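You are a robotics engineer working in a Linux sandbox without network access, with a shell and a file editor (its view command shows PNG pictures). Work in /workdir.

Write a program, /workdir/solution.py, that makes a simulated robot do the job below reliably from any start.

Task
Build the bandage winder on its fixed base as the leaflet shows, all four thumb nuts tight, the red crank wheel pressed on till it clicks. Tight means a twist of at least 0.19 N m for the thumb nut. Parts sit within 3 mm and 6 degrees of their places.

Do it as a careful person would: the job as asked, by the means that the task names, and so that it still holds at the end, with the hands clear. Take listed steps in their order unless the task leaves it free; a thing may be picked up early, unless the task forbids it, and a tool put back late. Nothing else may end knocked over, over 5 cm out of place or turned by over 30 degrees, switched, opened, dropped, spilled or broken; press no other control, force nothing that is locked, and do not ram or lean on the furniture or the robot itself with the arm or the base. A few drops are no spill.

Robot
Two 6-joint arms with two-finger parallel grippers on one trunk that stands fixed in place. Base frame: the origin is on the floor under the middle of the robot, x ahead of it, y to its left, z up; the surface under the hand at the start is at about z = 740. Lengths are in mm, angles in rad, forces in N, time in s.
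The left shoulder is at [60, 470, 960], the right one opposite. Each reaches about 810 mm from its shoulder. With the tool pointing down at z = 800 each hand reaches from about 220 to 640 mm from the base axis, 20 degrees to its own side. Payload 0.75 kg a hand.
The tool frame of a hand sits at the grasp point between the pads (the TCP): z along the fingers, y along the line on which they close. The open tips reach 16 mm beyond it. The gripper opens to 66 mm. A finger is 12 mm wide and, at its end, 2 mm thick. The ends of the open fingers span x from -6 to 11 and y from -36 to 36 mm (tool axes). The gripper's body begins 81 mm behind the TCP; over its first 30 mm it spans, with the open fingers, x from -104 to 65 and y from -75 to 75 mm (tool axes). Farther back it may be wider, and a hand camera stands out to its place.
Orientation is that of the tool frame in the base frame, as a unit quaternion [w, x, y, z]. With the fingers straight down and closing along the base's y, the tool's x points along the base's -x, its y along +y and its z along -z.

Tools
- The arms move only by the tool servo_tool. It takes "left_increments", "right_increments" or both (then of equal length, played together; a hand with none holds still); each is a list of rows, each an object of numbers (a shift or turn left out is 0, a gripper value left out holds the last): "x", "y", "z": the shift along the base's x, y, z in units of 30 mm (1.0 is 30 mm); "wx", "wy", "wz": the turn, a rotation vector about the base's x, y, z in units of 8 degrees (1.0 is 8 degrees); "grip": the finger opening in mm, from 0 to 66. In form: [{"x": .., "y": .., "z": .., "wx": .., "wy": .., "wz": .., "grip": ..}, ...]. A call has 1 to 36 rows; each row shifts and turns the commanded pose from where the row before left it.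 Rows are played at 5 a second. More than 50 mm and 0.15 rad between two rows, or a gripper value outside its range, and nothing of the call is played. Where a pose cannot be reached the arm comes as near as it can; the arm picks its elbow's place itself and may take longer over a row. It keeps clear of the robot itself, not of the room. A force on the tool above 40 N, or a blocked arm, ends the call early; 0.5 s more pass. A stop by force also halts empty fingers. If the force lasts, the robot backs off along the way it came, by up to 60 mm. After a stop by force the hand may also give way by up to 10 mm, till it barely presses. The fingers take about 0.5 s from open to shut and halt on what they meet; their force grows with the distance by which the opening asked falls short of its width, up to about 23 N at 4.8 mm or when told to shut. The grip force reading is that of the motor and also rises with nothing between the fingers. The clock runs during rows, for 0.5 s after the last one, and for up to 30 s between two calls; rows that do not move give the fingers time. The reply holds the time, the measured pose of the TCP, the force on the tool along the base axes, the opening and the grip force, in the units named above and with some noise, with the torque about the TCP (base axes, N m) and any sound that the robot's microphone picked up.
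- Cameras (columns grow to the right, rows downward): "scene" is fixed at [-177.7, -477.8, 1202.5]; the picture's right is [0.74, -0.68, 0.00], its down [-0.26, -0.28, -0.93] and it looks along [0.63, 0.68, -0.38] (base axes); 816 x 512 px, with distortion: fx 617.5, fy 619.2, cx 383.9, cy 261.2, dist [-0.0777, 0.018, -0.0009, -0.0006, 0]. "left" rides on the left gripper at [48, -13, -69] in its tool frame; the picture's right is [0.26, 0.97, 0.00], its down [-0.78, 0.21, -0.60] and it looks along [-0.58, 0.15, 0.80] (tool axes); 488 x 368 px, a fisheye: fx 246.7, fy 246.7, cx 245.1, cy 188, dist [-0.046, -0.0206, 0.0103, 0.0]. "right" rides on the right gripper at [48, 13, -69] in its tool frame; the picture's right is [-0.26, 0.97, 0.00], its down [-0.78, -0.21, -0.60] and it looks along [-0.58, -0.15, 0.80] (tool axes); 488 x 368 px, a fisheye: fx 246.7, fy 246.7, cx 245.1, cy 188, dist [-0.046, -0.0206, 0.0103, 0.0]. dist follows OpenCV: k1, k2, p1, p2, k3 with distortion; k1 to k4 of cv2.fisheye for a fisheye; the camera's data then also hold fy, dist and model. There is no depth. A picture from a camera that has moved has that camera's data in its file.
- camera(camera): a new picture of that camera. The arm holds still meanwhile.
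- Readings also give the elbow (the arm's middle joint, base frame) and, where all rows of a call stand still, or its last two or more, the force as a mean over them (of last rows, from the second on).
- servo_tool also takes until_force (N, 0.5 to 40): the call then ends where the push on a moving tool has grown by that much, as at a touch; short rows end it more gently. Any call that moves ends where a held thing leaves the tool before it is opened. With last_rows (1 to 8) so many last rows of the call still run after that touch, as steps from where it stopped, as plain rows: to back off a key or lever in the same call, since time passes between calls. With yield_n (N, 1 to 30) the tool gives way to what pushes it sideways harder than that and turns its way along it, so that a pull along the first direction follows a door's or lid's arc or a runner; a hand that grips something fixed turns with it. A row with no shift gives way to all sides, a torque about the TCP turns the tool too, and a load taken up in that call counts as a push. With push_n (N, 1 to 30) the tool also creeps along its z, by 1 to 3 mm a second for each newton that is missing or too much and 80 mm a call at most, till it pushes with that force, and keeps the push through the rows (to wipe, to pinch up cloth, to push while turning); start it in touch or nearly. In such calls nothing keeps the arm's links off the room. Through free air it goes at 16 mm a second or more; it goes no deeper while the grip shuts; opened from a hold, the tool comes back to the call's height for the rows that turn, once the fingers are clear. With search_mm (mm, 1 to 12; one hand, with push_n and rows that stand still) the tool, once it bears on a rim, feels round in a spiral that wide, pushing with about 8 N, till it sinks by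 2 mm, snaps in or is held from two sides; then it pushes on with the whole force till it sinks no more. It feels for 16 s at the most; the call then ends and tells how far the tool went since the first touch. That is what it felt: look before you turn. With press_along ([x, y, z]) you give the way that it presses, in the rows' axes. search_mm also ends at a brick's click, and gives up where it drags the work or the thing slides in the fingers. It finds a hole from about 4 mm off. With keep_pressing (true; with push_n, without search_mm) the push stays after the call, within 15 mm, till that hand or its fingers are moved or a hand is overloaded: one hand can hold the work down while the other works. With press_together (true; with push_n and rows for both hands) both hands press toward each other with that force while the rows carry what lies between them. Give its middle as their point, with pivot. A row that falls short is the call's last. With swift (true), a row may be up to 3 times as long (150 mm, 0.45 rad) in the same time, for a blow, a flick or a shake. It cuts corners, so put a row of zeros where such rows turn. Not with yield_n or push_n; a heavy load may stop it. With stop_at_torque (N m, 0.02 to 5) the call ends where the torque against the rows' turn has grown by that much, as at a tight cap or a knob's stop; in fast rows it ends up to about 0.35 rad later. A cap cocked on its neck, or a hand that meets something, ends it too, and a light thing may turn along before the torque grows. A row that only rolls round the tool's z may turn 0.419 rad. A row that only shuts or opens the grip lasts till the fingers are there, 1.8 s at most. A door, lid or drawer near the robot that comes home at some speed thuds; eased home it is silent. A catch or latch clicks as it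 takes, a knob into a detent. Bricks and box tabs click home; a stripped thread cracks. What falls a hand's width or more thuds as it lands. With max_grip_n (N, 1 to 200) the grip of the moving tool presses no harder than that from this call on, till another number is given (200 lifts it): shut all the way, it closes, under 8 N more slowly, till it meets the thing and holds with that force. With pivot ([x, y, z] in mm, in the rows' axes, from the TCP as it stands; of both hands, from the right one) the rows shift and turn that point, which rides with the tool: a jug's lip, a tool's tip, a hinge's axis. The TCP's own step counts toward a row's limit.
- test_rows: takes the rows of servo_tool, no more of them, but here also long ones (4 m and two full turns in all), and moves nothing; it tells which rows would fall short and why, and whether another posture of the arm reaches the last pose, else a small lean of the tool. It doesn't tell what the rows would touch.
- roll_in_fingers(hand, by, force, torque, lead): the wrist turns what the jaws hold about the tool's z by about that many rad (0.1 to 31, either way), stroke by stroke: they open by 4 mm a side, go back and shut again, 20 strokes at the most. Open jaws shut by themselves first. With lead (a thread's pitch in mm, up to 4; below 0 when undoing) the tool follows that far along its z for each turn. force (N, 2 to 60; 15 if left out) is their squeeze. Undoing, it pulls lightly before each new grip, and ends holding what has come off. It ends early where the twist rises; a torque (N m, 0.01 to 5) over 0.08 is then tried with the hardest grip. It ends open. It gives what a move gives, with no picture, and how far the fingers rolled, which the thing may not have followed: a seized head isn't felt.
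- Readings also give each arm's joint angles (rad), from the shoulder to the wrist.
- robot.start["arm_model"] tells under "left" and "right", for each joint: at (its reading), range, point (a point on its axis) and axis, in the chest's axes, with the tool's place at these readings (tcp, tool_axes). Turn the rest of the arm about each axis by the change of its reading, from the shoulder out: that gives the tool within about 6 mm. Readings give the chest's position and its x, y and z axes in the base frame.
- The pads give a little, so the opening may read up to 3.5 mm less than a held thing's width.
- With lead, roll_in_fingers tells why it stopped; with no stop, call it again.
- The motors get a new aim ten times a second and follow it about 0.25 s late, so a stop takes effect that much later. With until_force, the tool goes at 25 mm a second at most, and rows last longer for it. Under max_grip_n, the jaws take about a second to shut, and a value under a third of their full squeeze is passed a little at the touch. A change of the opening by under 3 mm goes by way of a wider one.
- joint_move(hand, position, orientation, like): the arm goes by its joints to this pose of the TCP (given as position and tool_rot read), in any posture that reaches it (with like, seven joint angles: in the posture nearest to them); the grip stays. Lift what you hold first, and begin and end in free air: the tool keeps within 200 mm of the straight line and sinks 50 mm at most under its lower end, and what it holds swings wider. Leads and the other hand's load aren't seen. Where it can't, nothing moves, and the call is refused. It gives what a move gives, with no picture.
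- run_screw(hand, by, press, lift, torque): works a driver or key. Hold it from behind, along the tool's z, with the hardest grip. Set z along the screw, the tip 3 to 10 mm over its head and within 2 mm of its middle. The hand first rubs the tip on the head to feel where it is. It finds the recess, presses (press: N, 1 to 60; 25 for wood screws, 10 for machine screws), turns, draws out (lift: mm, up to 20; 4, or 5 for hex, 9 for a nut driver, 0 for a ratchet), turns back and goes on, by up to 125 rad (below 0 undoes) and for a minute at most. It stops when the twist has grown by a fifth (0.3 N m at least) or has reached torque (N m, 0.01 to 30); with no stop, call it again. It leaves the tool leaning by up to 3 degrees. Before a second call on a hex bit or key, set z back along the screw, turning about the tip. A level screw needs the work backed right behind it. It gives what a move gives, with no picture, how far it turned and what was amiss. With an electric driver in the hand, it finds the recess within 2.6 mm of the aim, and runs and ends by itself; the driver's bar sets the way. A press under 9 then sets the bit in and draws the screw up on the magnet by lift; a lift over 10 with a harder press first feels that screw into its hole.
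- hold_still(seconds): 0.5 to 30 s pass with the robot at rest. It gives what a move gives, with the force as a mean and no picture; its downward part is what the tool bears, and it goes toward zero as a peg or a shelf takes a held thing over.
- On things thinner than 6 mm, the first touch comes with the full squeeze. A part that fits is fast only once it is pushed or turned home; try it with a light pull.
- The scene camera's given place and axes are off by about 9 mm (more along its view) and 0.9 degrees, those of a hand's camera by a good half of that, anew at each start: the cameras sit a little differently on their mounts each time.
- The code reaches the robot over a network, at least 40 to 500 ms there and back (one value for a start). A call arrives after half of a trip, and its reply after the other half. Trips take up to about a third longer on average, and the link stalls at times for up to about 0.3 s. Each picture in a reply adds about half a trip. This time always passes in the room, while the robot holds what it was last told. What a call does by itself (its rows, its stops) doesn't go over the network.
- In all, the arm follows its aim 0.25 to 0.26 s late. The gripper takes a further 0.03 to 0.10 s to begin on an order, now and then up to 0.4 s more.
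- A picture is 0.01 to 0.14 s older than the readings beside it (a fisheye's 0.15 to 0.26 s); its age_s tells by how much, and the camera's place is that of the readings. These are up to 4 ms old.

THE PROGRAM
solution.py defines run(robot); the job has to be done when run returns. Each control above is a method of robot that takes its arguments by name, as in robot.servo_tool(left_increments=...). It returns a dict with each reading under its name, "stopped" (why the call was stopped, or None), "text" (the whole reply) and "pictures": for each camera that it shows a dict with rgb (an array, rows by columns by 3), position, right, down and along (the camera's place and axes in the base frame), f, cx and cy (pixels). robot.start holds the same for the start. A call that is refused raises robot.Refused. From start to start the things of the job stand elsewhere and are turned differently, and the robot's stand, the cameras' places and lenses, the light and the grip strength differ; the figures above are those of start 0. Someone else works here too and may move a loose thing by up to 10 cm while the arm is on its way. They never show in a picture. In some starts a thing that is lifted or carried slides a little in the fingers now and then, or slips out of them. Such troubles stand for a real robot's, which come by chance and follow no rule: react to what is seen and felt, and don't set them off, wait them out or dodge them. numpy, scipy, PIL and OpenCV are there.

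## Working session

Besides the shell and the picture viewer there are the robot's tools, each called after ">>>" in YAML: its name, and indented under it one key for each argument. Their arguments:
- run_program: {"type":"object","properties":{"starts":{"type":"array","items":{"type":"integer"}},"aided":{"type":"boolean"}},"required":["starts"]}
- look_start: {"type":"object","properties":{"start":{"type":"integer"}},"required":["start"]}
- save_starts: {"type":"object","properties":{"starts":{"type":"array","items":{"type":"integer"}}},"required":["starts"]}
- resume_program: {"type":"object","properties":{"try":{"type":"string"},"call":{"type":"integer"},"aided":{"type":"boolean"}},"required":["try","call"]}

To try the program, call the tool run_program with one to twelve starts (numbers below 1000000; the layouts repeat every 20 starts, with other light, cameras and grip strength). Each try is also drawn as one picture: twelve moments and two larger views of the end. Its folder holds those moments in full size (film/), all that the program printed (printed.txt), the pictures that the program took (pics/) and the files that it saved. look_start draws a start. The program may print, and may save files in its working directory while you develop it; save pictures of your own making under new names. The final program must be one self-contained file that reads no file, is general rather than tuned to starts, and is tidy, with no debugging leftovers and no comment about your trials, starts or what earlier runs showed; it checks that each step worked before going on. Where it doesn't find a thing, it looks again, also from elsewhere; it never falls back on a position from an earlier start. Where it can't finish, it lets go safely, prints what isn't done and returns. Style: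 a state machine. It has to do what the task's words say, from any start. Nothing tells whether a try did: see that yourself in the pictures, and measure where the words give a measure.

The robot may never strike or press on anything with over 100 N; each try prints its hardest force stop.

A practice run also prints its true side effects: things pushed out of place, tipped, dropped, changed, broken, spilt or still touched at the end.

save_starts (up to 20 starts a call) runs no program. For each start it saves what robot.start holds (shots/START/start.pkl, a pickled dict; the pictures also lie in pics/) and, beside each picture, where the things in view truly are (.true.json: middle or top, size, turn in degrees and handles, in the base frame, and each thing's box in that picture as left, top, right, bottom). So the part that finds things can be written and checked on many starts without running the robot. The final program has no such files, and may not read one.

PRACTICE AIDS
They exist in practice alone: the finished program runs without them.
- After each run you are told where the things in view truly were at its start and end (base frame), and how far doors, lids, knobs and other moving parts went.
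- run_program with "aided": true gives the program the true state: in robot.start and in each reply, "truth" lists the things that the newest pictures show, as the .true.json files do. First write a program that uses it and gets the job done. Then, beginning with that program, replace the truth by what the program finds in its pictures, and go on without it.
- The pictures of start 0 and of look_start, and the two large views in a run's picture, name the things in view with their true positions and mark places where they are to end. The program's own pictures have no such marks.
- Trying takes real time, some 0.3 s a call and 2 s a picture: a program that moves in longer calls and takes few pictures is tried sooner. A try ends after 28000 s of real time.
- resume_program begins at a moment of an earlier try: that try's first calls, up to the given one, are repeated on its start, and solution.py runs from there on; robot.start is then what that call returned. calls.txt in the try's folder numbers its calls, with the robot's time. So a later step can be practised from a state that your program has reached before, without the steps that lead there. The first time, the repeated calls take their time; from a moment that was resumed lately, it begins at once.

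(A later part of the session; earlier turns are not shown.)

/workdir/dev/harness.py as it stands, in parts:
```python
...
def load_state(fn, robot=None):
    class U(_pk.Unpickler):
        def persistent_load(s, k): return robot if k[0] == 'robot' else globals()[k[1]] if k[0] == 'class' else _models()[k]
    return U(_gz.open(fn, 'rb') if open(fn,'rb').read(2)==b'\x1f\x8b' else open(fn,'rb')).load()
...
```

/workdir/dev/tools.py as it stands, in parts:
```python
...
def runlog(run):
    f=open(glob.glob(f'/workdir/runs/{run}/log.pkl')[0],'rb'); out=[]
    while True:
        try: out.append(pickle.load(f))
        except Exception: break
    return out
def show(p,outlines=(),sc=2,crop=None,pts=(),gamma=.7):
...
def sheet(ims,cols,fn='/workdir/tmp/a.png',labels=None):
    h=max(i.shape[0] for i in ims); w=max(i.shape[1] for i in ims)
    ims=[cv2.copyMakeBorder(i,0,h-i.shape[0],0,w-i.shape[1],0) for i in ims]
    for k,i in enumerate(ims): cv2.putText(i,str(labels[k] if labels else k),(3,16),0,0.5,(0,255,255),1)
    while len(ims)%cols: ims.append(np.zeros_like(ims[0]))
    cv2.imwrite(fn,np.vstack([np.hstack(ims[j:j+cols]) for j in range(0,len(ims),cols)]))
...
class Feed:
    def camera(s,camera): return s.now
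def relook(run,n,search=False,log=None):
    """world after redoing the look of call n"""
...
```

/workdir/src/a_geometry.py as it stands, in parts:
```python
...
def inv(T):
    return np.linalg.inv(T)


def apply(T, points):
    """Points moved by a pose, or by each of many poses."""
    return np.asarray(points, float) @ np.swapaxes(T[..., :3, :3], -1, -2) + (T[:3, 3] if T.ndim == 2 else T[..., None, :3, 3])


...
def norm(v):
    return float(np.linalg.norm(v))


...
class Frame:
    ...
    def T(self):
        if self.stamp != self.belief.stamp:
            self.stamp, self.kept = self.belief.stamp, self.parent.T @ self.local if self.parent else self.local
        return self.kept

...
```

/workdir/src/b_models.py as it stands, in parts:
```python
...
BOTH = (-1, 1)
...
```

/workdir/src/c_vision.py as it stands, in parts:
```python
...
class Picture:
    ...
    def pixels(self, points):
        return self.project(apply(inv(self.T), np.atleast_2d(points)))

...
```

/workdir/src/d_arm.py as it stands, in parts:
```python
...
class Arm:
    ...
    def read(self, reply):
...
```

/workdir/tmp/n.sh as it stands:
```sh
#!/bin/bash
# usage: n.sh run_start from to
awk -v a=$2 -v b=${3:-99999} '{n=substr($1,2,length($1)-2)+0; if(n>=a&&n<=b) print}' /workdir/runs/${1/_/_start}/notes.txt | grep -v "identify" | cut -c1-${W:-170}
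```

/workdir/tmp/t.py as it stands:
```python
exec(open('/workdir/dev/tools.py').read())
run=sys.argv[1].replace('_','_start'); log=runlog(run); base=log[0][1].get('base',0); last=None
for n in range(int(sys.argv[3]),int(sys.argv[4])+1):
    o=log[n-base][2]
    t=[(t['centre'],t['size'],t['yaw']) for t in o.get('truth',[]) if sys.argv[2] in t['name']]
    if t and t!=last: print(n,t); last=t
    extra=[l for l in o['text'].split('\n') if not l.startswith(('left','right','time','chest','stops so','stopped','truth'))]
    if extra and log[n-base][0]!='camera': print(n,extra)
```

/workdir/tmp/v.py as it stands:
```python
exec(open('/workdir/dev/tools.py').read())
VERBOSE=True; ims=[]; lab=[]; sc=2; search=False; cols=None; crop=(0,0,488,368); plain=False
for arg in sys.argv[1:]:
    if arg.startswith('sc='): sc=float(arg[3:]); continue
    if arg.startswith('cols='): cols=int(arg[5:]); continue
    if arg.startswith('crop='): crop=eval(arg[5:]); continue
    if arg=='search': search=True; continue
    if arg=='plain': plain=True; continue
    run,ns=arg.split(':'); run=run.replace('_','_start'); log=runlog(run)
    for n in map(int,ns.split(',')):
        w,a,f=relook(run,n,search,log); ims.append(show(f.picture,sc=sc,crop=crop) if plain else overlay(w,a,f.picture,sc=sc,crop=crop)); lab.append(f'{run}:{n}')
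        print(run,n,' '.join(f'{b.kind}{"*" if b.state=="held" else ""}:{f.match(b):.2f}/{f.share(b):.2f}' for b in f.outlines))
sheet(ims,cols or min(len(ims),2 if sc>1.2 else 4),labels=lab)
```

```bash
cd /workdir && export OMP_NUM_THREADS=1; for s in "19 56 81 bar" "11 44 70 cheek" "0 62 89 bar" "18 40 76 cheek"; do set -- $s; echo "=== $1"; W=150 tmp/n.sh 016_$1 $2 $3 | grep -v "load\|anchor" | sed -n '/STATE insert/,$p'; python tmp/t.py 016_$1 $4 $(($2+8)) $3 | cut -c1-150 | tail -4; done
```

```text
=== 19
[61] STATE insert right clamp bar 174 60
[63]   look 0.56 0.88 15.2 [-0.38  0.91 31.11 -0.38  0.48 30.73]
[64]   hover [-0.27  0.28 29.   -0.27  0.19 28.87]
[65]   down [ 0.91 -0.26 14.35  0.91 -0.06 14.53] [-2.8 -3.5  1.5]
[66]   look 0.54 0.85 15.2 [ 0.84 -0.13 14.41  0.84  0.07 14.48]
[66] STATE push_home right clamp bar 187 68
[67]   home [-1.26 -1.26  9.02 -1.26 -0.93  8.15] [-4.6 -2.2 18.2]
[68]   rubbed [-1.52 -0.74  8.87 -1.52 -1.39  8.05]
[69]   look 0.52 0.86 15.2 [-1.   -0.78  9.12 -1.   -1.08  8.36]
[70]   home [-1.   -0.78  9.02 -1.   -1.08  8.26] [-7.4 -9.  15.2]
[71]   rubbed [-1.34 -0.85  9.2  -1.35 -1.08  7.51]
[72]   look 0.51 0.85 15.2 [-0.89 -0.75  9.09 -0.9  -0.91  8.15]
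[73]   home [-0.77 -0.85  9.17 -0.78 -1.    7.67] [-5.7 -1.9 19.7]
[74]   rubbed [-0.99 -0.46  8.78 -1.   -1.33  7.61]
[75]   look 0.51 0.84 15.2 [-0.89 -0.73  9.   -0.89 -0.88  8.23]
[76]   home [-0.97 -0.97  9.1  -0.98 -0.67  7.98] [-4.9 -2.8 18.4]
[77]   rubbed [-1.39 -0.39  8.91 -1.4  -1.06  8.13]
[78]   look 0.53 0.86 15.2 [-1.08 -0.58  9.12 -1.08 -0.76  8.68]
[79]   home [-1.19 -0.76  9.24 -1.19 -0.53  8.19] [-4.9 -3.9 18.7]
[80]   rubbed [-1.36 -0.73  9.01 -1.37 -0.61  8.  ]
[81]   look 0.53 0.85 15.2 [-1.14 -0.73  8.95 -1.14 -0.77  8.49]
[81] TROUBLE the right clamp bar does not go home
[81] STATE recover right clamp bar 250 85
64 [([440.0, 0.0, 848.0], [16.0, 166.0, 12.0], 90.0), ([381.0, -328.0, 746.0], [16.0, 166.0, 12.0], -116.0)]
65 [([439.0, 0.0, 833.0], [16.0, 166.0, 12.0], 90.0), ([381.0, -328.0, 746.0], [16.0, 166.0, 12.0], -116.0)]
67 [([441.0, 1.0, 828.0], [16.0, 166.0, 12.0], 90.0), ([381.0, -328.0, 746.0], [16.0, 166.0, 12.0], -116.0)]
=== 11
[49] STATE insert right cheek 139 44
[51]   look 0.88 0.76 15.7 [-0.86 -1.22 90.75 -0.86 -1.31 90.83]
[52]   hover [-0.49  0.11 82.48 -0.49 -0.9  82.51]
[53]   hover [-0.17  0.74 83.99 -0.17  0.61 84.04]
[54]   down [ 0.78  0.33 70.88  0.78  0.58 70.35] [-2.2  2.   0.7]
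[55]   look 0.9 0.84 15.7 [ 0.77  0.32 70.94  0.77  0.53 70.4 ]
[55] STATE push_home right cheek 148 47
[56]   home [ 2.9  -1.84 60.72  2.89 -1.86 62.72] [ 2.3 -1.5 15.9]
[57]   rubbed [ 2.88 -2.13 60.8   2.87 -2.16 62.24]
[58]   look 0.89 0.84 15.8 [ 1.22 -0.67 64.68  1.22 -0.99 64.23]
[59]   home [ 2.1  -1.84 63.52  2.1  -1.98 65.02] [ 1.  -1.5 11.5]
[60]   rubbed [ 3.11 -0.82 60.75  3.1  -1.42 61.97]
[61]   look 0.94 0.85 15.7 [ 1.28 -0.68 64.79  1.28 -1.16 64.44]
[62]   home [ 4.97 -0.96 56.05  4.95 -1.38 58.21] [ 1.1  0.3 16.3]
[63]   rubbed [ 5.94 -0.86 54.64  5.92 -0.8  56.78]
[64]   look 0.89 0.81 15.7 [ 1.31 -0.75 64.98  1.31 -1.17 64.29]
[65]   home [ 3.81 -0.44 58.54  3.8  -0.7  60.39] [-9.4 10.6 12.9]
[66]   rubbed [ 4.3  -0.7  57.84  4.28 -1.16 59.98]
[67]   look 0.87 0.74 15.8 [ 1.28 -0.47 64.73  1.28 -1.11 64.41]
[68]   home [ 4.34 -0.64 59.68  4.33 -1.15 61.61] [-3.9  4.1 17. ]
[69]   rubbed [ 4.88 -0.81 57.71  4.87 -1.   59.36]
[70]   look 0.81 0.69 15.6 [ 1.1  -0.73 64.89  1.1  -1.15 64.57]
[70] TROUBLE the right cheek does not go home
[70] STATE recover right cheek 206 57
56 [([570.0, -16.0, 768.0], [16.0, 166.0, 56.0], 83.0), ([491.0, 49.0, 850.0], [16.0, 166.0, 56.0], -90.0)]
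63 [([570.0, -16.0, 768.0], [16.0, 166.0, 56.0], 83.0), ([491.0, 50.0, 850.0], [16.0, 166.0, 56.0], -90.0)]
66 [([570.0, -16.0, 768.0], [16.0, 166.0, 56.0], 83.0), ([491.0, 49.0, 850.0], [16.0, 166.0, 56.0], -90.0)]
69 [([570.0, -16.0, 768.0], [16.0, 166.0, 56.0], 83.0), ([491.0, 50.0, 850.0], [16.0, 166.0, 56.0], -90.0)]
=== 0
71 [([458.0, -147.0, 746.0], [16.0, 166.0, 12.0], -112.0), ([443.0, 241.0, 850.0], [16.0, 166.0, 12.0], 90.0)]
73 [([458.0, -147.0, 746.0], [16.0, 166.0, 12.0], -112.0), ([441.0, 240.0, 846.0], [16.0, 166.0, 12.0], 90.0)]
74 [([458.0, -147.0, 746.0], [16.0, 166.0, 12.0], -112.0), ([440.0, 240.0, 835.0], [16.0, 166.0, 12.0], 90.0)]
76 [([458.0, -147.0, 746.0], [16.0, 166.0, 12.0], -112.0), ([440.0, 239.0, 824.0], [16.0, 166.0, 12.0], 90.0)]
=== 18
[50] STATE insert left cheek 134 45
[52]   look 0.71 0.82 15.1 [ 0.02  0.77 90.09  0.02  0.8  90.42]
[53]   hover [ 0.35 -1.69 81.18  0.35 -1.1  81.14]
[54]   hover [-0.9   0.26 81.16 -0.9  -0.4  80.33]
[55]   hover [ 1.08 -0.62 82.29  1.07  0.   82.8 ]
[56]   down [ 0.13  0.34 73.88  0.13  0.13 74.03] [ 0.1 -1.2  3.2]
[57]   look 0.77 0.83 15.1 [ 0.54  0.62 73.76  0.54  0.41 73.87]
[57] STATE push_home left cheek 152 52
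[58]   home [ 0.45 -0.31 61.05  0.44 -1.2  62.4 ] [ 0.6 -0.6  5.2]
[59]   home [ 0.46 -0.74 58.95  0.43 -2.26 61.66] [-8.9  6.1 19.9]
[60]   rubbed [-0.92 -0.77 58.03 -0.93 -2.25 59.09]
[61]   look 0.77 0.82 15.2 [ 1.87 -1.   54.49  1.54 -1.5  64.1 ]
[62]   home [-0.42 -1.14 57.68 -0.44 -2.17 59.95] [-20.3  15.1  18. ]
[63]   rubbed [-1.09 -1.03 57.75 -1.1  -1.65 59.21]
[64]   look 0.77 0.8 15.2 [ 1.91 -0.84 53.44  1.48 -1.39 64.34]
[65]   home [-0.66 -0.94 57.05 -0.68 -1.91 59.48] [-18.1  14.5  18.2]
[66]   rubbed [-1.37 -1.76 57.02 -1.37 -2.1  57.81]
[67]   look 0.83 0.72 15.6 [ 1.88 -0.94 52.76  1.41 -1.61 64.25]
[68]   home [-0.49 -1.69 55.28 -0.5  -2.06 57.14] [-14.8  11.3  15.1]
[69]   rubbed [-0.38 -1.29 54.86 -0.39 -1.59 56.46]
[70]   look 0.77 0.69 15.7 [ 1.34 -1.08 52.74  0.84 -1.65 64.62]
[71]   home [-1.84 -1.49 56.34 -1.85 -2.21 58.29] [-15.   11.1  14.5]
[72]   rubbed [-1.62 -0.52 56.03 -1.63 -1.18 56.89]
[73]   look 0.72 0.68 15.5 [ 1.27 -0.9  53.08  0.8  -1.48 64.58]
[73] TROUBLE the left cheek does not go home
[73] STATE recover left cheek 210 62
[74] STATE stop_over left cheek 215 62
[74] stopover 0.43 [290.  200.  739.9] 90.0
[75] TROUBLE the left arm was stopped: stopped in row 5 (left hand): the held thing left the tool; the commanded pose is now the measured one
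[75] STATE recover left cheek 217 62
66 [([589.0, -134.0, 768.0], [16.0, 166.0, 56.0], 177.0), ([438.0, 139.0, 844.0], [16.0, 166.0, 56.0], -90.0)]
69 [([589.0, -134.0, 768.0], [16.0, 166.0, 56.0], 177.0), ([438.0, 140.0, 844.0], [16.0, 166.0, 56.0], -90.0)]
74 [([589.0, -134.0, 768.0], [16.0, 166.0, 56.0], 177.0), ([437.0, 142.0, 849.0], [16.0, 166.0, 56.0], -90.0)]
75 [([589.0, -134.0, 768.0], [16.0, 166.0, 56.0], 177.0), ([440.0, 140.0, 786.0], [16.0, 166.0, 56.0], -90.0)]
```

```bash
cd /workdir && export OMP_NUM_THREADS=1; python tmp/v.py sc=3 plain cols=2 crop=90,40,400,280 016_11:51,61 016_19:69,176 >/dev/null; for r in 013 014 016; do for d in runs/${r}_start*; do echo -n "$d: "; grep -A1 "home \[" $d/notes.txt | grep "rubbed" | awk '{gsub(/[][]/,""); printf "%.0f ", ($5+$8)/2}'; echo; done; done
```

```text
runs/013_start0: 
runs/013_start1: 2 2 
runs/013_start11: 0 
runs/013_start14: 
runs/013_start16: 
runs/013_start19: -2 
runs/013_start3: 
runs/013_start8: -0 0 
runs/014_start0: 48 
runs/014_start1: 65 65 64 63 63 
runs/014_start11: 63 63 63 62 62 61 59 63 61 62 45 64 64 59 64 61 3 
runs/014_start18: 0 
runs/014_start19: 64 64 64 64 62 54 
runs/014_start3: 64 61 64 64 58 65 62 64 65 58 63 61 65 64 64 64 64 
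runs/014_start4: 
runs/014_start8: 65 64 64 64 65 64 64 63 64 64 59 58 57 54 56 
runs/016_start0: 45 4 4 3 6 6 3 9 9 10 
runs/016_start1: 1 
runs/016_start11: 62 61 56 59 59 
runs/016_start12: 0 
runs/016_start14: 46 57 
runs/016_start15: 
runs/016_start18: 59 58 57 56 56 
runs/016_start19: 8 8 8 9 9 5 5 4 4 4 
runs/016_start4: 
runs/016_start8: 64 64 64 65 65 65 64 65 64 65 54 16 
```

View /workdir/tmp/a.png

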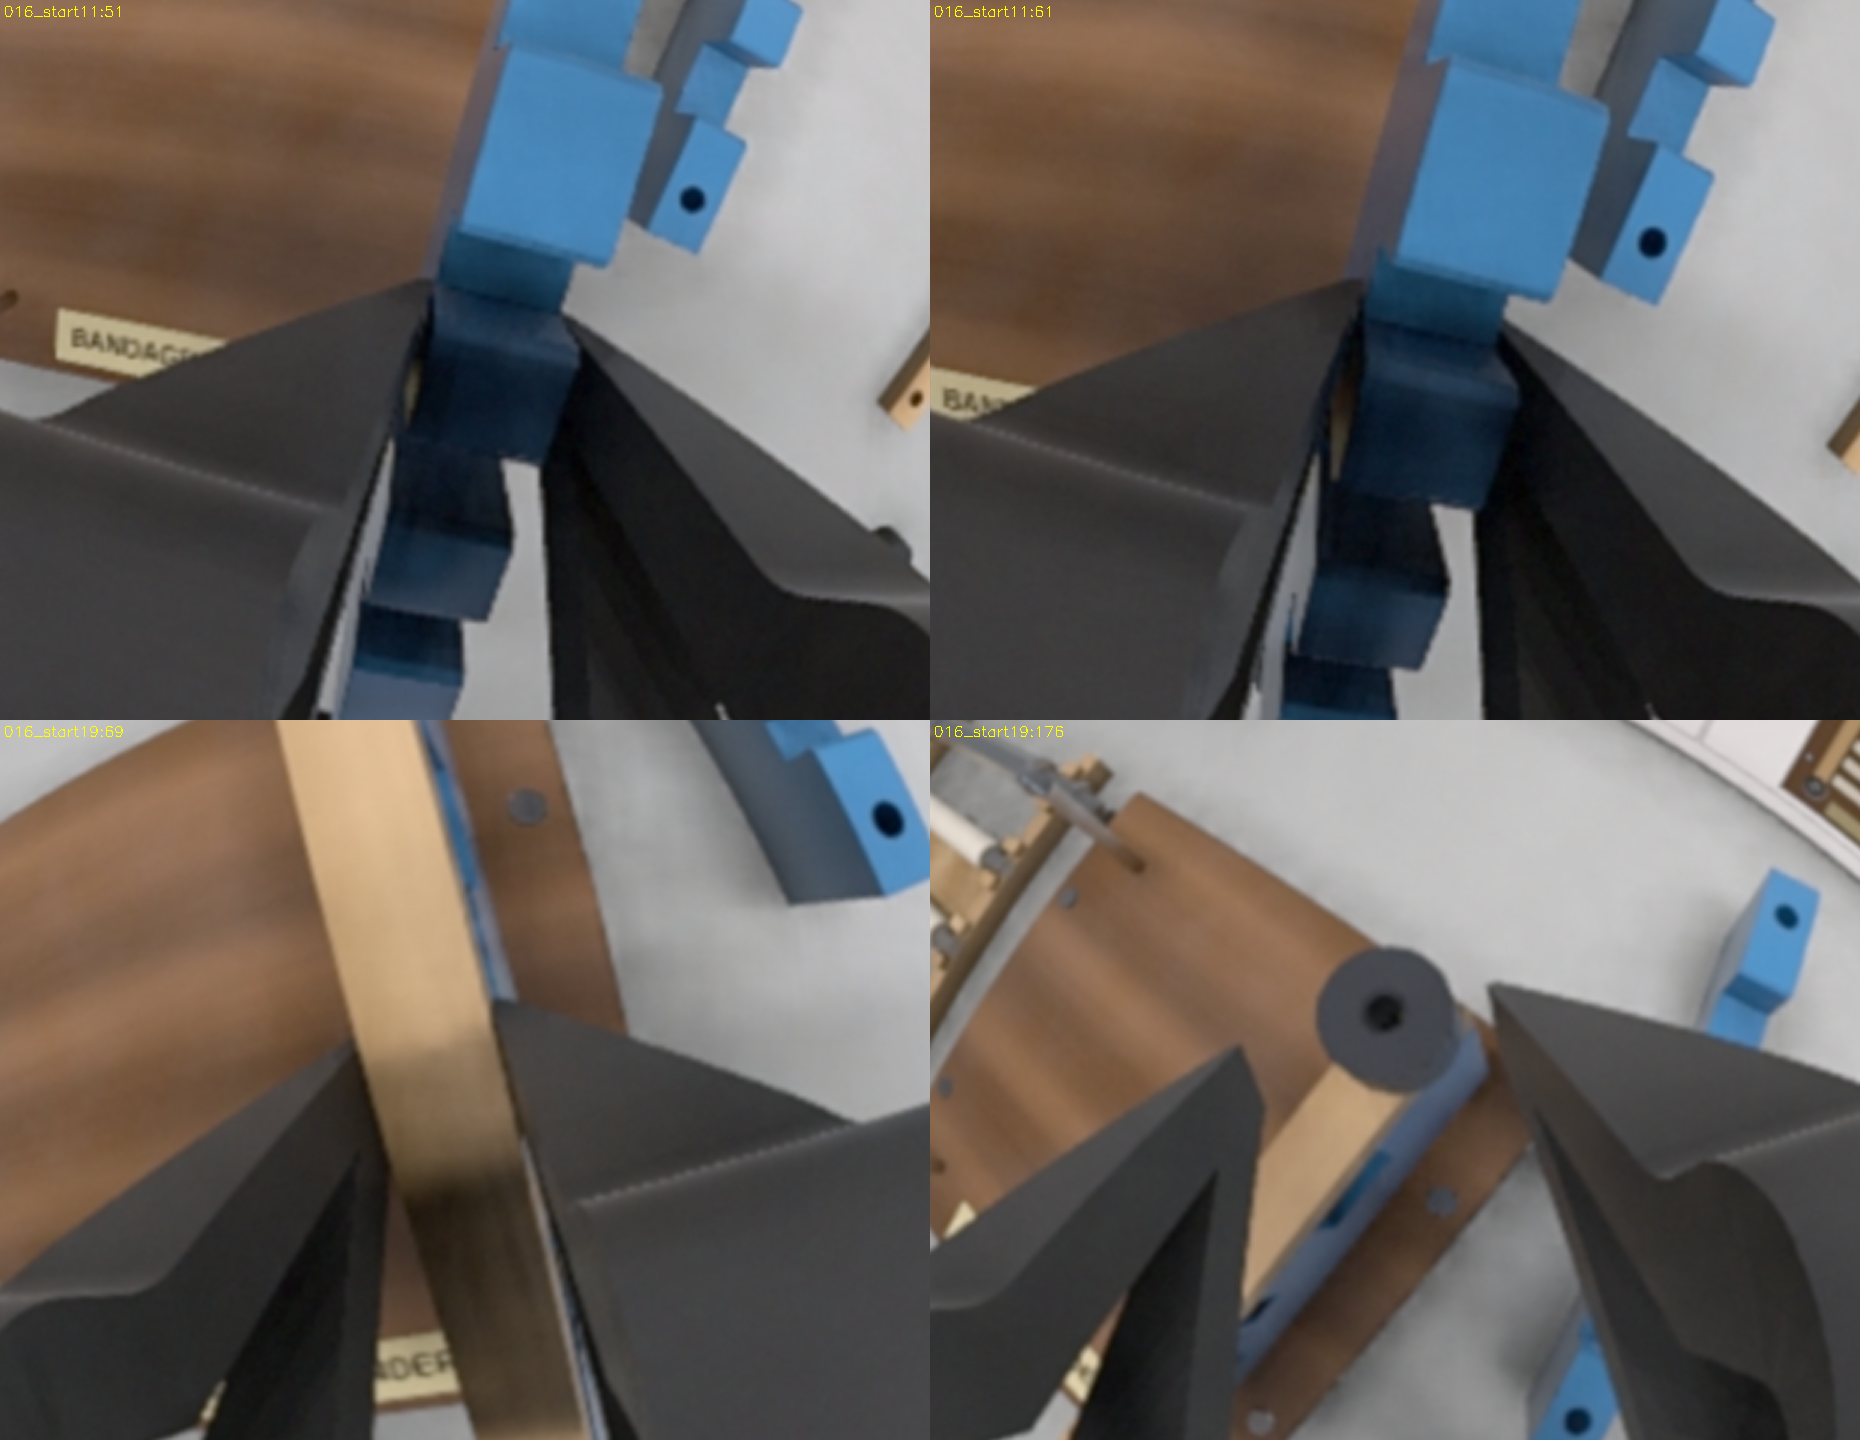

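```bash
cd /workdir && export OMP_NUM_THREADS=1; cat > tmp/s1.py <<'EOF'
exec(open('/workdir/dev/tools.py').read())
best=[]
for run in ('016_start11','016_start19','016_start14','016_start0','016_start4'):
    log=runlog(run)
    for fn in sorted(glob.glob(f'runs/{run}/pre/*.pkl'))[10:45]:
        n=int(fn[-8:-4]); w=load_state(fn,None); side=log[n][1]['camera']; a=getattr(w,side)
        if w.plate.state=='unseen': continue
        p=None
        for sx in BOTH:
            for sy in BOTH:
                if any(abs(apply(inv(w.plate.T),c.T[:3,3])[1]-70*sy)<9 and c.state in('mounted','held') for c in w.parts if c.kind=='cheek'): continue
                P=apply(w.plate.T,[(70*sx,70*sy,66)]); v=apply(inv(a.camera.T),P)[0]; d=norm(v); ray=(P[0]-a.camera.T[:3,3])/d
                ang=np.arccos(v[2]/d)
                if ang<.72 and v[1]/v[2]<.2: best.append((d/np.sqrt(1-ray[2]**2),run,n,sx,sy))
best.sort(); ims=[]
for b in best[:8]:
    w,a,f=relook(b[1],b[2]); c=f.picture.pixels(apply(w.plate.T,[(70*b[3],70*b[4],z) for z in (62,64.5,77.5)])); x,y=c[0].astype(int)
    ims.append(show(f.picture,sc=6,crop=(x-35,y-35,x+35,y+35),pts=[c[1]+(12,0),c[2]+(12,0)])); print(b)
sheet(ims,4)
EOF
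python tmp/s1.py; for d in runs/012_start* runs/013_start*; do echo $d $(grep -c "STATE push_home .* cheek" $d/notes.txt) $(grep -c "STATE push_home .* bar" $d/notes.txt); grep -A2 "STATE push_home .* \(cheek\|bar\)" $d/notes.txt | grep "home \[\|TROUB" | cut -c1-120; done
```

```text
(np.float64(127.78936085723383), '016_start4', 70, 1, -1)
(np.float64(140.49737254932478), '016_start0', 50, -1, -1)
(np.float64(177.5581903087579), '016_start4', 68, 1, -1)
(np.float64(239.4551936453045), '016_start0', 25, 1, -1)
(np.float64(298.5183083372633), '016_start14', 49, 1, -1)
(np.float64(301.8281846375587), '016_start4', 52, -1, -1)
(np.float64(321.59626572015617), '016_start4', 50, -1, -1)
runs/012_start0 0 0
runs/012_start1 0 0
runs/012_start11 0 0
runs/012_start14 0 0
runs/012_start16 0 0
runs/012_start19 0 0
runs/012_start3 0 0
runs/012_start8 0 0
runs/013_start0 3 0
[38]   home [ 0.73  0.44 -2.7   0.73  0.4  -2.12]
[98] TROUBLE the left arm was stopped: stopped in row 14 (left hand): the force on the tool passed its limit at 41 N (th
[121]   home [ 1.82  0.54 -3.17  1.82 -0.17 -2.23]
runs/013_start1 4 0
[54]   home [ 1.43 -0.49  1.16  1.43 -0.44  1.97]
[93]   home [ 0.41 -0.49  0.42  0.41 -0.85  0.36]
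[119]   home [ 0.89 -0.77  0.3   0.89 -0.39  0.94]
[167]   home [ 9.92  0.36  6.14  9.86 -0.11  9.99]
runs/013_start11 2 0
[54]   home [ 1.89 -1.01 -0.69  1.88 -0.45  0.68]
[90]   home [ 0.32 -0.34  3.02  0.31 -0.62  4.41]
runs/013_start14 2 0
[55]   home [ 0.26  0.37  0.63  0.26 -0.1   0.83]
[93]   home [ 4.05 -0.24 -0.5   4.04  0.1   0.98]
runs/013_start16 2 0
[39]   home [ 0.99 -0.88 -1.38  0.99 -0.01 -1.2 ]
[70]   home [0.48 0.86 1.11 0.48 1.04 0.69]
runs/013_start19 3 0
[55]   home [6.13 0.2  2.81 6.12 0.02 4.84]
[80]   home [ 0.65  0.01  0.18  0.65 -0.61  0.4 ]
[100]   home [-0.09  0.16  0.85 -0.09 -0.07  0.99]
runs/013_start3 2 0
[38]   home [-0.18  0.54  1.   -0.18  0.28  0.8 ]
[67]   home [0.66 0.6  0.45 0.66 0.1  1.13]
runs/013_start8 3 0
[64]   home [5.27 0.43 5.31 5.25 0.58 7.57]
[89]   home [-0.3   1.09  0.53 -0.3   0.3   0.91]
[111]   home [ 1.25  1.32  9.18  1.24 -0.17 10.12]
```

View /workdir/tmp/a.png

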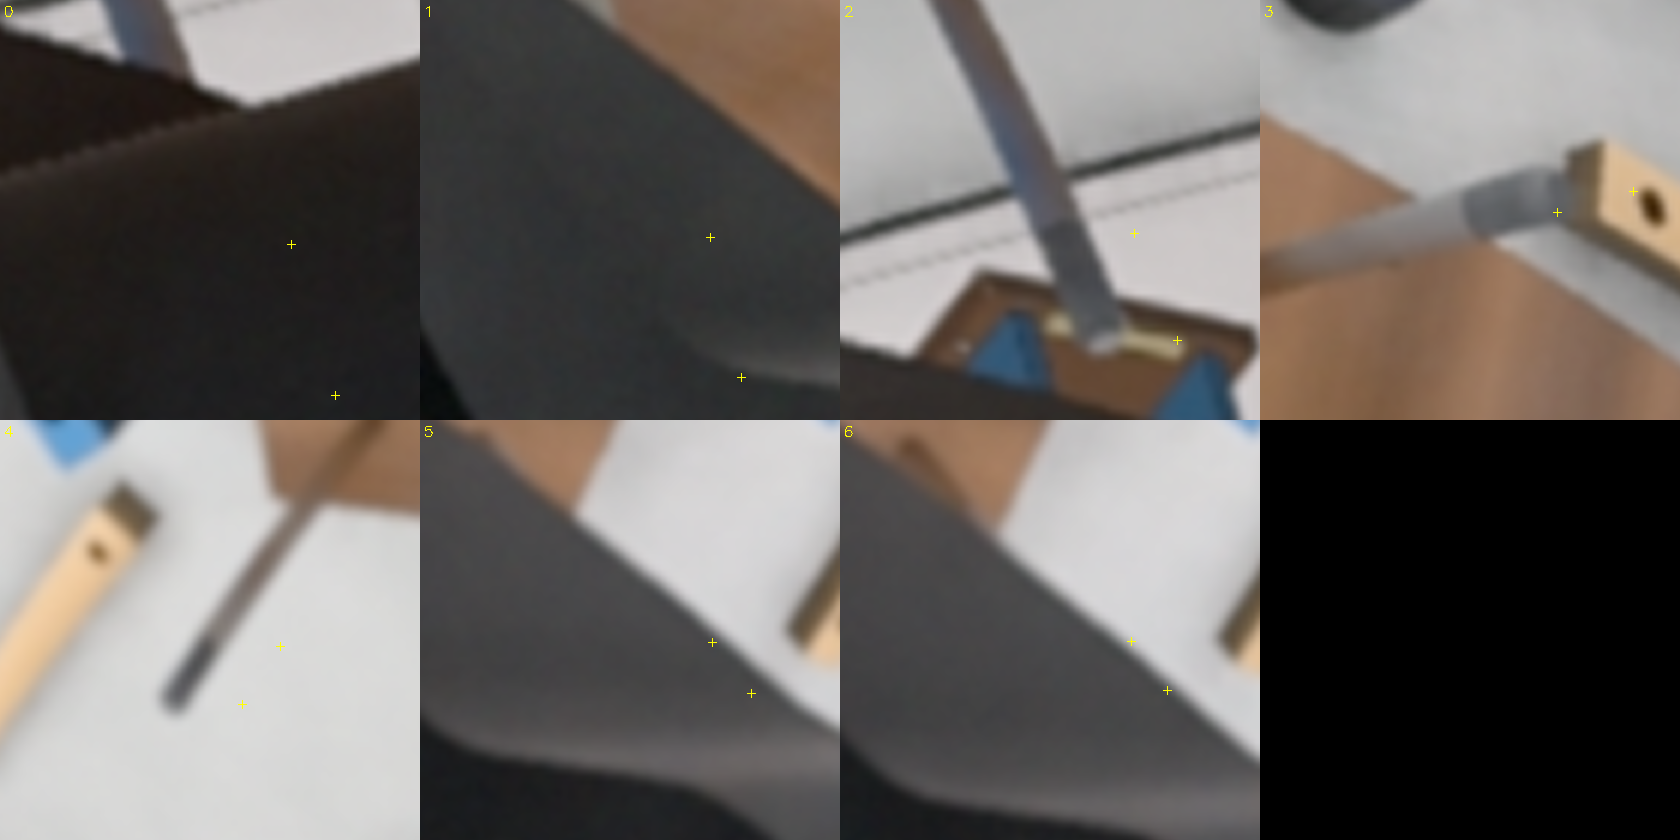

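```bash
cd /workdir && export OMP_NUM_THREADS=1; for i in 4 1; do echo "=== $i"; W=215 tmp/n.sh 016_$i 0 | grep -v "load\|anchor" | sed -n '/STATE choose crank/,$p' | cut -c1-215 | awk '/STATE carry/{f=1} f||/route|width/' | head -48; done
```

```text
=== 4
[179] route crank wheel 3.78 left False False [319.83 213.38 761.  ] [ 0.  0. -1.]
[188]   width 50.9 25.7
[196] route crank wheel 1.28 right True False [294.35  71.74 756.91] [-0.2   0.54 -0.82]
[204]   width 50.1 26.0
[205] STATE carry crank wheel 592 193
[205]   seating 0.5
[208]   look 0.67 0.77 50.2 [-2.11 -1.54 48.98]
[208] STATE insert crank wheel 603 197
[210]   look 0.75 0.64 50.2 [ 0.68 -2.15 25.23]
[211]   hover [ 0.54 -0.   19.41]
[212]   down [-0.75 -0.89 11.15] [-7.3 -5.5  3.4]
[213]   look 0.76 0.54 50.2 [-0.69 -0.83 11.15]
[213] STATE press_wheel crank wheel 613 201
[214]    pushed [-0.57 -0.9   4.42] lag [ -2.44   1.02 -10.75  -0.47   0.47   0.17] F [-7.9 -5.7  3.5] T [0.07 0.03 0.11] 50.2 []
[215]    pushed [-1.44 -1.03 -0.31] lag [ -3.31   2.29 -10.75  -0.33   0.41   0.15] F [-8.6 -7.6  4.7] T [0.11 0.07 0.13] 50.2 []
[216]    pushed [-2.44 -0.62 -1.94] lag [-3.95  6.96 -9.64  0.06  0.46 -0.15] F [-20.9 -20.1   9.6] T [-0.16  0.15  0.18] 50.1 ['heard: snap']
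[217]   look 0.72 0.38 50.1 [-2.27 -1.26 -1.8 ]
[218]    pulled [ 0.07 -0.65  2.71] lag [ 2.29 -4.58  8.28 -0.31 -1.36  0.03] F [12.4 13.2 -6.3] T [ 0.34  0.05 -0.12] 49.8 []
[219]   look 0.75 0.48 49.8 [ 0.3  -1.5   3.22]
[219] STATE release crank wheel 627 207
[221] STATE check crank wheel 633 207
[222]   mounted 0.74 0.76 [ 0.03 -0.67  2.64]
[222] STATE regrip crank wheel 633 210
[227] STATE press_wheel crank wheel 646 212
[228]    pushed [-0.08 -0.66  2.85] lag [ -3.57  -4.9  -14.22  -0.84   1.54   0.07] F [1.6 2.7 2.7] T [-0.04 -0.08 -0.08] 50.0 []
[229]    pushed [-1.01 -0.48 -0.86] lag [ -2.73   1.69 -10.3   -0.35   0.69   0.14] F [-12.6 -10.6   4.8] T [0.12 0.04 0.01] 50.0 []
[230]    pushed [-1.57 -0.17 -1.17] lag [ -3.32   7.32 -10.06  -0.23   0.8    0.03] F [-19.1 -20.6   8.4] T [-0.05  0.15  0.15] 49.8 []
[231]   look 0.67 0.41 49.8 [-1.77 -0.98 -1.39]
[232]    pulled [ 1.49 -0.45  3.21] lag [ 3.78 -4.19  8.23 -0.03 -0.62 -0.03] F [11.7 11.8 -6.3] T [0.25 0.05 0.03] 50.0 []
[233]   look 0.74 0.43 50.0 [ 1.3  -1.08  3.44]
[233] STATE release crank wheel 657 218
[235] STATE check crank wheel 662 218
[236]   mounted 0.71 0.65 [-0.94 -1.26  3.1 ]
[236] STATE regrip crank wheel 662 221
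[241] STATE press_wheel crank wheel 676 223
[242]    pushed [-0.57 -1.34  3.19] lag [-0.92 -0.29  8.02  0.16 -0.9   0.44] F [ 4.5  3.9 -2.7] T [ 0.11 -0.07 -0.13] 49.5 []
[243]    pushed [-1.32 -1.25 -0.47] lag [ -3.17   2.13 -10.92  -0.59   0.13   0.17] F [-10.9  -7.7   4.3] T [0.12 0.03 0.07] 49.5 []
[244]    pushed [-1.92 -0.94 -0.97] lag [ -3.75   7.55 -10.69  -0.15   0.12   0.12] F [-21.3 -21.5   9.6] T [-0.07  0.03  0.08] 49.4 []
[245]   look 0.68 0.41 49.4 [-1.97 -1.01 -1.88]
[246]    pulled [ 0.41 -0.86  2.71] lag [ 2.89 -4.7   8.13 -0.08 -1.17  0.43] F [12.3 12.5 -5.8] T [ 0.32  0.06 -0.07] 49.4 []
[247]   look 0.63 0.43 49.4 [ 0.41 -1.45  3.  ]
[247] STATE release crank wheel 686 233
[249] STATE check crank wheel 696 233
[250]   mounted 0.76 0.67 [-0.2  -0.93  2.78]
[250] STATE regrip crank wheel 696 236
[255] STATE press_wheel crank wheel 709 237
[256]    pushed [-0.37 -0.79  3.07] lag [ 2.08 -1.78  9.04  0.08 -0.83 -0.19] F [10.3 10.  -4.2] T [-0.07  0.06  0.03] 49.7 []
[257]    pushed [-0.6  -1.   -0.57] lag [ -2.32   2.   -10.76  -0.85   0.54   0.18] F [-9.6 -6.3  3.7] T [0.08 0.08 0.11] 49.7 []
=== 1
[181] route crank wheel 3.96 left False False [335.96 496.2  761.51] [-0.1   0.14 -0.98]
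[188]   width 50.6 33.5
[197] route crank wheel 1.4 right True False [294.77 -47.51 757.95] [-0.23  0.41 -0.88]
[205]   width 50.8 33.3
[206] STATE carry crank wheel 573 163
[206]   seating 0.78
[209]   look 0.74 0.7 50.8 [ 2.39  2.45 48.62]
[209] STATE insert crank wheel 584 165
[211]   look 0.74 0.71 50.8 [ 1.    1.65 26.33]
[212]   hover [-0.55  0.47 20.13]
[213]   down [0.6  0.18 9.75] [-9.8 -6.7  3.6]
[214]   look 0.74 0.73 50.8 [ 0.66 -0.16  9.88]
[214] STATE press_wheel crank wheel 592 167
[215]    pushed [ 0.77 -0.26  4.23] lag [ -2.4    1.11 -10.01  -0.38   0.77  -0.27] F [-9.8 -5.3  2.5] T [0.   0.02 0.16] 50.8 []
[216]    pushed [ 1.25 -0.69  0.08] lag [ -3.25   2.66 -10.69  -0.69   0.56   0.36] F [-10.3  -8.1   4. ] T [0.11 0.06 0.11] 50.8 []
[217]    pushed [ 1.9  -1.45 -1.89] lag [ -4.4    6.57 -10.75  -0.34   0.36   0.  ] F [-23.3 -25.7  10.4] T [-0.04  0.06 -0.08] 50.8 ['heard: snap']
[218]   look 0.7 0.75 50.8 [ 1.88 -1.1  -1.6 ]
[219]    pulled [ 0.49 -0.13  5.52] lag [ 1.23 -1.07 10.23  0.22 -0.95  0.01] F [ 9.2  7.7 -3.6] T [-0.03 -0.01 -0.13] 50.8 ['heard: pop']
[220]   look 0.73 0.74 50.8 [ 0.51 -0.18  5.56]
[220] STATE release crank wheel 603 172
[222] STATE check crank wheel 609 172
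[223]   mounted 0.76 0.62 [0.69 0.05 6.4 ]
[223] STATE regrip crank wheel 609 173
[228] STATE press_wheel crank wheel 620 174
[229]    pushed [0.76 0.18 5.01] lag [ -5.     0.02 -15.44  -0.71   1.09  -0.08] F [-3.3 -3.2  3.6] T [0.02 0.04 0.16] 51.1 []
[230]    pushed [ 1.31 -0.33 -0.44] lag [ -3.14   2.02 -11.16  -0.4    0.32  -0.08] F [-18.2 -16.4   6.4] T [ 0.05  0.03 -0.17] 51.1 ['heard: snap']
[231]    pushed [ 1.52 -0.87 -0.88] lag [ -3.47   7.88 -10.3    0.03   0.41  -0.37] F [-24.6 -28.8  12.3] T [-0.06  0.17  0.21] 51.1 []
[232]   look 0.73 0.54 51.1 [ 1.6  -1.16 -1.67]
[233]    pulled [ 1.61 -0.18 15.36] lag [ 0.45  8.54  9.22  1.07 -0.82 -0.36] F [10.7  6.9 -5.4] T [-0.08 -0.03 -0.14] 51.1 ['heard: pop']
[234]   look 0.74 0.74 51.1 [ 1.88 -0.37 15.37]
[234] STATE release crank wheel 631 182
[236] STATE check crank wheel 638 182
[237]   mounted 0.0 0.73 [ 0.  0. -0.]
[239]   mounted 0.0 0.65 [0. 0. 0.]
[241]   mounted 0.0 0.89 [-0. -0.  0.]
[243]   mounted 0.0 0.81 [0. 0. 0.]
[243] TROUBLE the crank wheel is not in its place
[243] STATE recover crank wheel 666 196
[246] STATE choose crank wheel 674 199
[246] STATE search crank wheel 674 199
[277] TROUBLE no wheel was found
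[277] STATE recover crank wheel 779 220
[280] STATE choose crank wheel 785 222
[280] STATE search crank wheel 785 222
[311] TROUBLE no wheel was found
```

```bash
cd /workdir && export OMP_NUM_THREADS=1; W=170 tmp/n.sh 016_14 100 182 | grep -v "load\|anchor" | grep "route\|seen\|near\|at \[\|width\|TROUB\|stopover\|down"; python tmp/t.py 016_14 bar 100 182 | cut -c1-150| tail -12; echo ==== 15;  W=170 tmp/n.sh 016_15 85 135 | grep -v "load\|anchor" | head -40; python tmp/t.py 016_15 bearing 20 170 | cut -c1-150| tail -12; echo; grep identify runs/016_start15/notes.txt | grep bearing | sed -n '1,14p' | cut -c1-150
```

```text
[110] route left clamp bar 4.9 right False True [ 638.89 -250.62  761.03] [ 0.17  0.34 -0.93]
[114]   seen loose [-0.18  0.16  0.    0.    0.    0.02]
[116]   near 0.63 [-1.    0.14 -2.67  0.41  0.33 -0.2 ]
[118]   at [ 0.09  0.84 -0.92 -0.05 -0.13  0.07]
[119]   width 14.7 32.9
[120] stopover 1.79 [350.  -40.  739.9] 0.0
[124]   down [-0.29 -0.74 -0.52 -0.36  0.03  0.36]
[127] route left clamp bar 1.43 left True False [343.91 -39.36 757.5 ] [ 0.34 -0.   -0.94]
[131]   seen loose [ 0.15  0.05  0.    0.    0.   -0.06]
[133]   near 0.71 [ 0.3   1.19 -1.8   0.43  0.08 -0.05]
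[135]   at [-0.32 -0.36 -1.43  0.13 -0.35 -0.36]
[136]   width 14.8 33.5
[144]   down [ 0.8   0.37 15.86  0.8   0.38 16.24] [ 0.8 -1.7  2.5]
[150] route right clamp bar 10.64 right False True [623.96 -69.48 758.52] [ 0.57  0.26 -0.78]
[155]   seen loose [-0.23  0.15  0.    0.    0.    0.07]
[157]   near 0.63 [-0.57  0.65 -1.07  0.02  0.31  0.32]
[159]   at [-2.74 -1.7  -5.73 -0.2   0.61 -0.43]
[160]   width 0.0 22.1
[160] TROUBLE the fingers missed the bar
[163] route right clamp bar 13.37 right False True [635.57 -55.6  755.46] [ 0.73  0.21 -0.65]
[165]   seen loose [-0.21  0.13  0.    0.    0.   -0.04]
[167]   near 0.63 [-0.64  1.53 -1.26 -0.12 -0.08 -0.2 ]
[169]   at [-1.1  -2.17 -6.   -0.06  0.48  0.06]
[170]   width 0.0 18.6
[170] TROUBLE the fingers missed the bar
[176] route right clamp bar inf left True False [681.29 -67.05 759.5 ] [-0.  0. -1.]
[176] TROUBLE no grasp reaches a bar
[179] route right clamp bar inf left True False [681.37 -67.07 759.5 ] [-0.  0. -1.]
[179] TROUBLE no grasp reaches a bar
[182] route right clamp bar inf left True False [681.37 -67.07 759.5 ] [-0.  0. -1.]
[182] TROUBLE no grasp reaches a bar
124 [([659.0, -92.0, 746.0], [16.0, 166.0, 12.0], 44.0), ([349.0, -35.0, 746.0], [16.0, 166.0, 12.0], -90.0)]
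137 [([659.0, -92.0, 746.0], [16.0, 166.0, 12.0], 44.0), ([348.0, -33.0, 771.0], [16.0, 166.0, 12.0], -90.0)]
138 [([659.0, -92.0, 746.0], [16.0, 166.0, 12.0], 44.0), ([491.0, 191.0, 866.0], [16.0, 166.0, 12.0], -90.0)]
140 [([659.0, -92.0, 746.0], [16.0, 166.0, 12.0], 44.0), ([490.0, 191.0, 852.0], [16.0, 166.0, 12.0], -90.0)]
142 [([659.0, -92.0, 746.0], [16.0, 166.0, 12.0], 44.0), ([489.0, 190.0, 846.0], [16.0, 166.0, 12.0], -90.0)]
143 [([659.0, -92.0, 746.0], [16.0, 166.0, 12.0], 44.0), ([491.0, 190.0, 846.0], [16.0, 166.0, 12.0], -90.0)]
144 [([659.0, -92.0, 746.0], [16.0, 166.0, 12.0], 44.0), ([491.0, 191.0, 835.0], [16.0, 166.0, 12.0], -90.0)]
146 [([659.0, -92.0, 746.0], [16.0, 166.0, 12.0], 44.0), ([491.0, 190.0, 820.0], [16.0, 166.0, 12.0], -90.0)]
159 [([660.0, -91.0, 746.0], [16.0, 166.0, 12.0], 43.0), ([491.0, 190.0, 820.0], [16.0, 166.0, 12.0], -90.0)]
160 [([672.0, -78.0, 746.0], [16.0, 166.0, 12.0], 44.0), ([491.0, 190.0, 820.0], [16.0, 166.0, 12.0], -90.0)]
170 [([682.0, -67.0, 746.0], [16.0, 166.0, 12.0], 40.0), ([491.0, 190.0, 820.0], [16.0, 166.0, 12.0], -90.0)]
171 [([681.0, -63.0, 746.0], [16.0, 166.0, 12.0], 39.0), ([491.0, 190.0, 820.0], [16.0, 166.0, 12.0], -90.0)]
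==== 15
[85]   down [-0.44  0.67 71.02 -0.44  0.65 70.65] [ 1.  -1.9  2.3]
[86]   look 0.85 0.94 15.3 [-0.43  0.77 70.99 -0.43  0.66 70.81]
[86] STATE push_home right cheek 248 78
[87]   home [-0.33  0.56 51.68 -0.33  0.45 51.75] [ 3.  -3.9  2.6]
[88]   home [-0.33  0.74 32.87 -0.33  0.71 32.63] [ 1.9 -2.4  3. ]
[89]   home [-0.05  0.31 13.26 -0.05  0.36 12.98] [ 2.8 -3.5  1.6]
[90]   home [ 0.96 -0.9   0.35  0.95 -0.48  0.61] [ 0.5 -2.2  9.8]
[91]   look 0.79 0.74 15.3 [ 0.98 -0.7   0.25  0.98 -0.28  0.88]
[91] STATE release right cheek 258 79
[93] STATE check right cheek 263 79
[94]   mounted 0.81 0.85 [ 0.74 -0.14  0.49  0.74 -0.25  0.66]
[94] STATE choose left bearing 263 82
[94] route left bearing 4.81 left False True [681.94 309.69 760.94] [ 0.38 -0.32 -0.87]
[94] STATE pick left bearing 263 85
[97]   seen unseen [ -0.21   0.15   0.     0.     0.   119.69]
[97] TROUBLE the bearing is not where it was
[97] STATE recover left bearing 283 87
[100] STATE choose left bearing 289 88
[100] route left bearing 7.85 left False True [649.33 132.75 764.26] [ 0.57 -0.12 -0.82]
[100] STATE pick left bearing 289 89
[102]   seen loose [ 0.32  0.26  0.    0.    0.   -0.36]
[104]   near 0.68 [-1.81 -1.74 -0.73  0.    0.08 -0.2 ]
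[106]   at [-0.58 -0.13 -2.79  0.11  0.34 -0.18]
[107]   width 24.0 28.1
[108] STATE stop_over left bearing 310 92
[108] stopover 0.79 [320.   50.  739.9] 30.0
[110]   look 0.75 0.82 22.8 
[112]   down [-1.26 -0.34 -0.7  -0.28  0.46  0.09]
[115] STATE choose left bearing 328 96
[115] route left bearing 0.64 left True False [317.93  49.21 759.9 ] [-0. -0. -1.]
[115] STATE pick left bearing 328 96
[118]   seen loose [-0.17 -0.26  0.    0.    0.   -0.15]
[120]   near 0.78 [-0.52  0.94 -1.61 -0.01  0.29  0.25]
[122]   at [-1.44  1.33  0.25  0.3   0.08 -0.25]
[123]   width 22.1 27.8
[124] STATE carry left bearing 352 100
[124]   seating 0.5
[126]   look 0.59 0.82 22.1 [-1.37 -0.69 62.65 -1.37 -0.58 62.59]
[126] STATE insert left bearing 357 103
[128]   look 0.58 0.8 22.1 [ 0.35  0.76 30.76  0.35  0.57 30.58]
108 [([689.0, 289.0, 750.0], [23.0, 32.0, 20.0], -164.0), ([639.0, 123.0, 771.0], [23.0, 32.0, 20.0], -79.0)]
109 [([689.0, 289.0, 750.0], [23.0, 32.0, 20.0], -164.0), ([317.0, 43.0, 777.0], [23.0, 32.0, 20.0], -53.0)]
111 [([689.0, 289.0, 750.0], [23.0, 32.0, 20.0], -164.0), ([319.0, 44.0, 755.0], [23.0, 32.0, 20.0], -60.0)]
112 [([689.0, 289.0, 750.0], [23.0, 32.0, 20.0], -164.0), ([320.0, 45.0, 750.0], [23.0, 32.0, 20.0], -62.0)]
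123 [([689.0, 289.0, 750.0], [23.0, 32.0, 20.0], -164.0), ([321.0, 43.0, 750.0], [23.0, 32.0, 20.0], -62.0)]
124 [([689.0, 289.0, 750.0], [23.0, 32.0, 20.0], -164.0), ([322.0, 43.0, 778.0], [23.0, 32.0, 20.0], -62.0)]
125 [([689.0, 289.0, 750.0], [23.0, 32.0, 20.0], -164.0), ([526.0, 190.0, 866.0], [23.0, 32.0, 20.0], -90.0)]
127 [([689.0, 289.0, 750.0], [23.0, 32.0, 20.0], -164.0), ([528.0, 191.0, 834.0], [23.0, 32.0, 20.0], -90.0)]
129 [([689.0, 289.0, 750.0], [23.0, 32.0, 20.0], -164.0), ([527.0, 190.0, 830.0], [23.0, 32.0, 20.0], -90.0)]
130 [([689.0, 289.0, 750.0], [23.0, 32.0, 20.0], -164.0), ([527.0, 190.0, 817.0], [23.0, 32.0, 20.0], -90.0)]
132 [([689.0, 289.0, 750.0], [23.0, 32.0, 20.0], -164.0), ([528.0, 190.0, 804.0], [23.0, 32.0, 20.0], -90.0)]
134 [([689.0, 289.0, 750.0], [23.0, 32.0, 20.0], -164.0), ([527.0, 190.0, 804.0], [23.0, 32.0, 20.0], -89.0)]

[5] identify bearing [0.31, 0.14, 0.26, 0.24, 0.22, 0.15] [652. 130.] 1.0 0.6
[7] identify bearing [0.48, 0.3, 0.2, 0.46, 0.25, 0.14] [692. 298.] 1.0 0.63
[7] identify bearing [0.39, 0.62, 0.56, 0.25, 0.6, 0.26] [651. 130.] 1.0 0.62
[97] identify bearing [0.28, 0.08, 0.06, 0.28, 0.09, 0.06] [689. 297.] 1.0 0.2
[102] identify bearing [0.69, 0.22, 0.15, 0.18, 0.21, 0.21] [646. 127.] 1.0 0.77
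[118] identify bearing [0.51, 0.1, 0.1, 0.04, 0.08, 0.13] [321.  51.] 1.0 0.59
[162] identify bearing [0.3, 0.26, 0.45, 0.16, 0.32, 0.54] [ 385. -385.] 1.0 -4.95
[164] identify bearing [0.33, 0.36, 0.36, 0.41, 0.43, 0.42] [ 391. -387.] 1.0 -2.83
[167] identify bearing [0.45, 0.52, 0.49, 0.4, 0.25, 0.56] [ 390. -387.] 1.0 -2.82
[169] identify bearing [0.27, 0.26, 0.26, 0.07, 0.25, 0.15] [ 384. -383.] 1.0 -5.34
[169] identify bearing [0.12, 0.09, 0.11, 0.17, 0.0, 0.15] [ 384. -351.] 1.0 -3.74
[172] identify bearing [0.25, 0.23, 0.2, 0.19, 0.3, 0.22] [ 385. -375.] 1.0 -5.19
[172] identify bearing [0.11, 0.17, 0.1, 0.05, 0.05, 0.07] [ 384. -410.] 1.0 -2.64
[174] identify bearing [0.44, 0.42, 0.36, 0.46, 0.46, 0.38] [ 389. -387.] 1.0 -4.06
```

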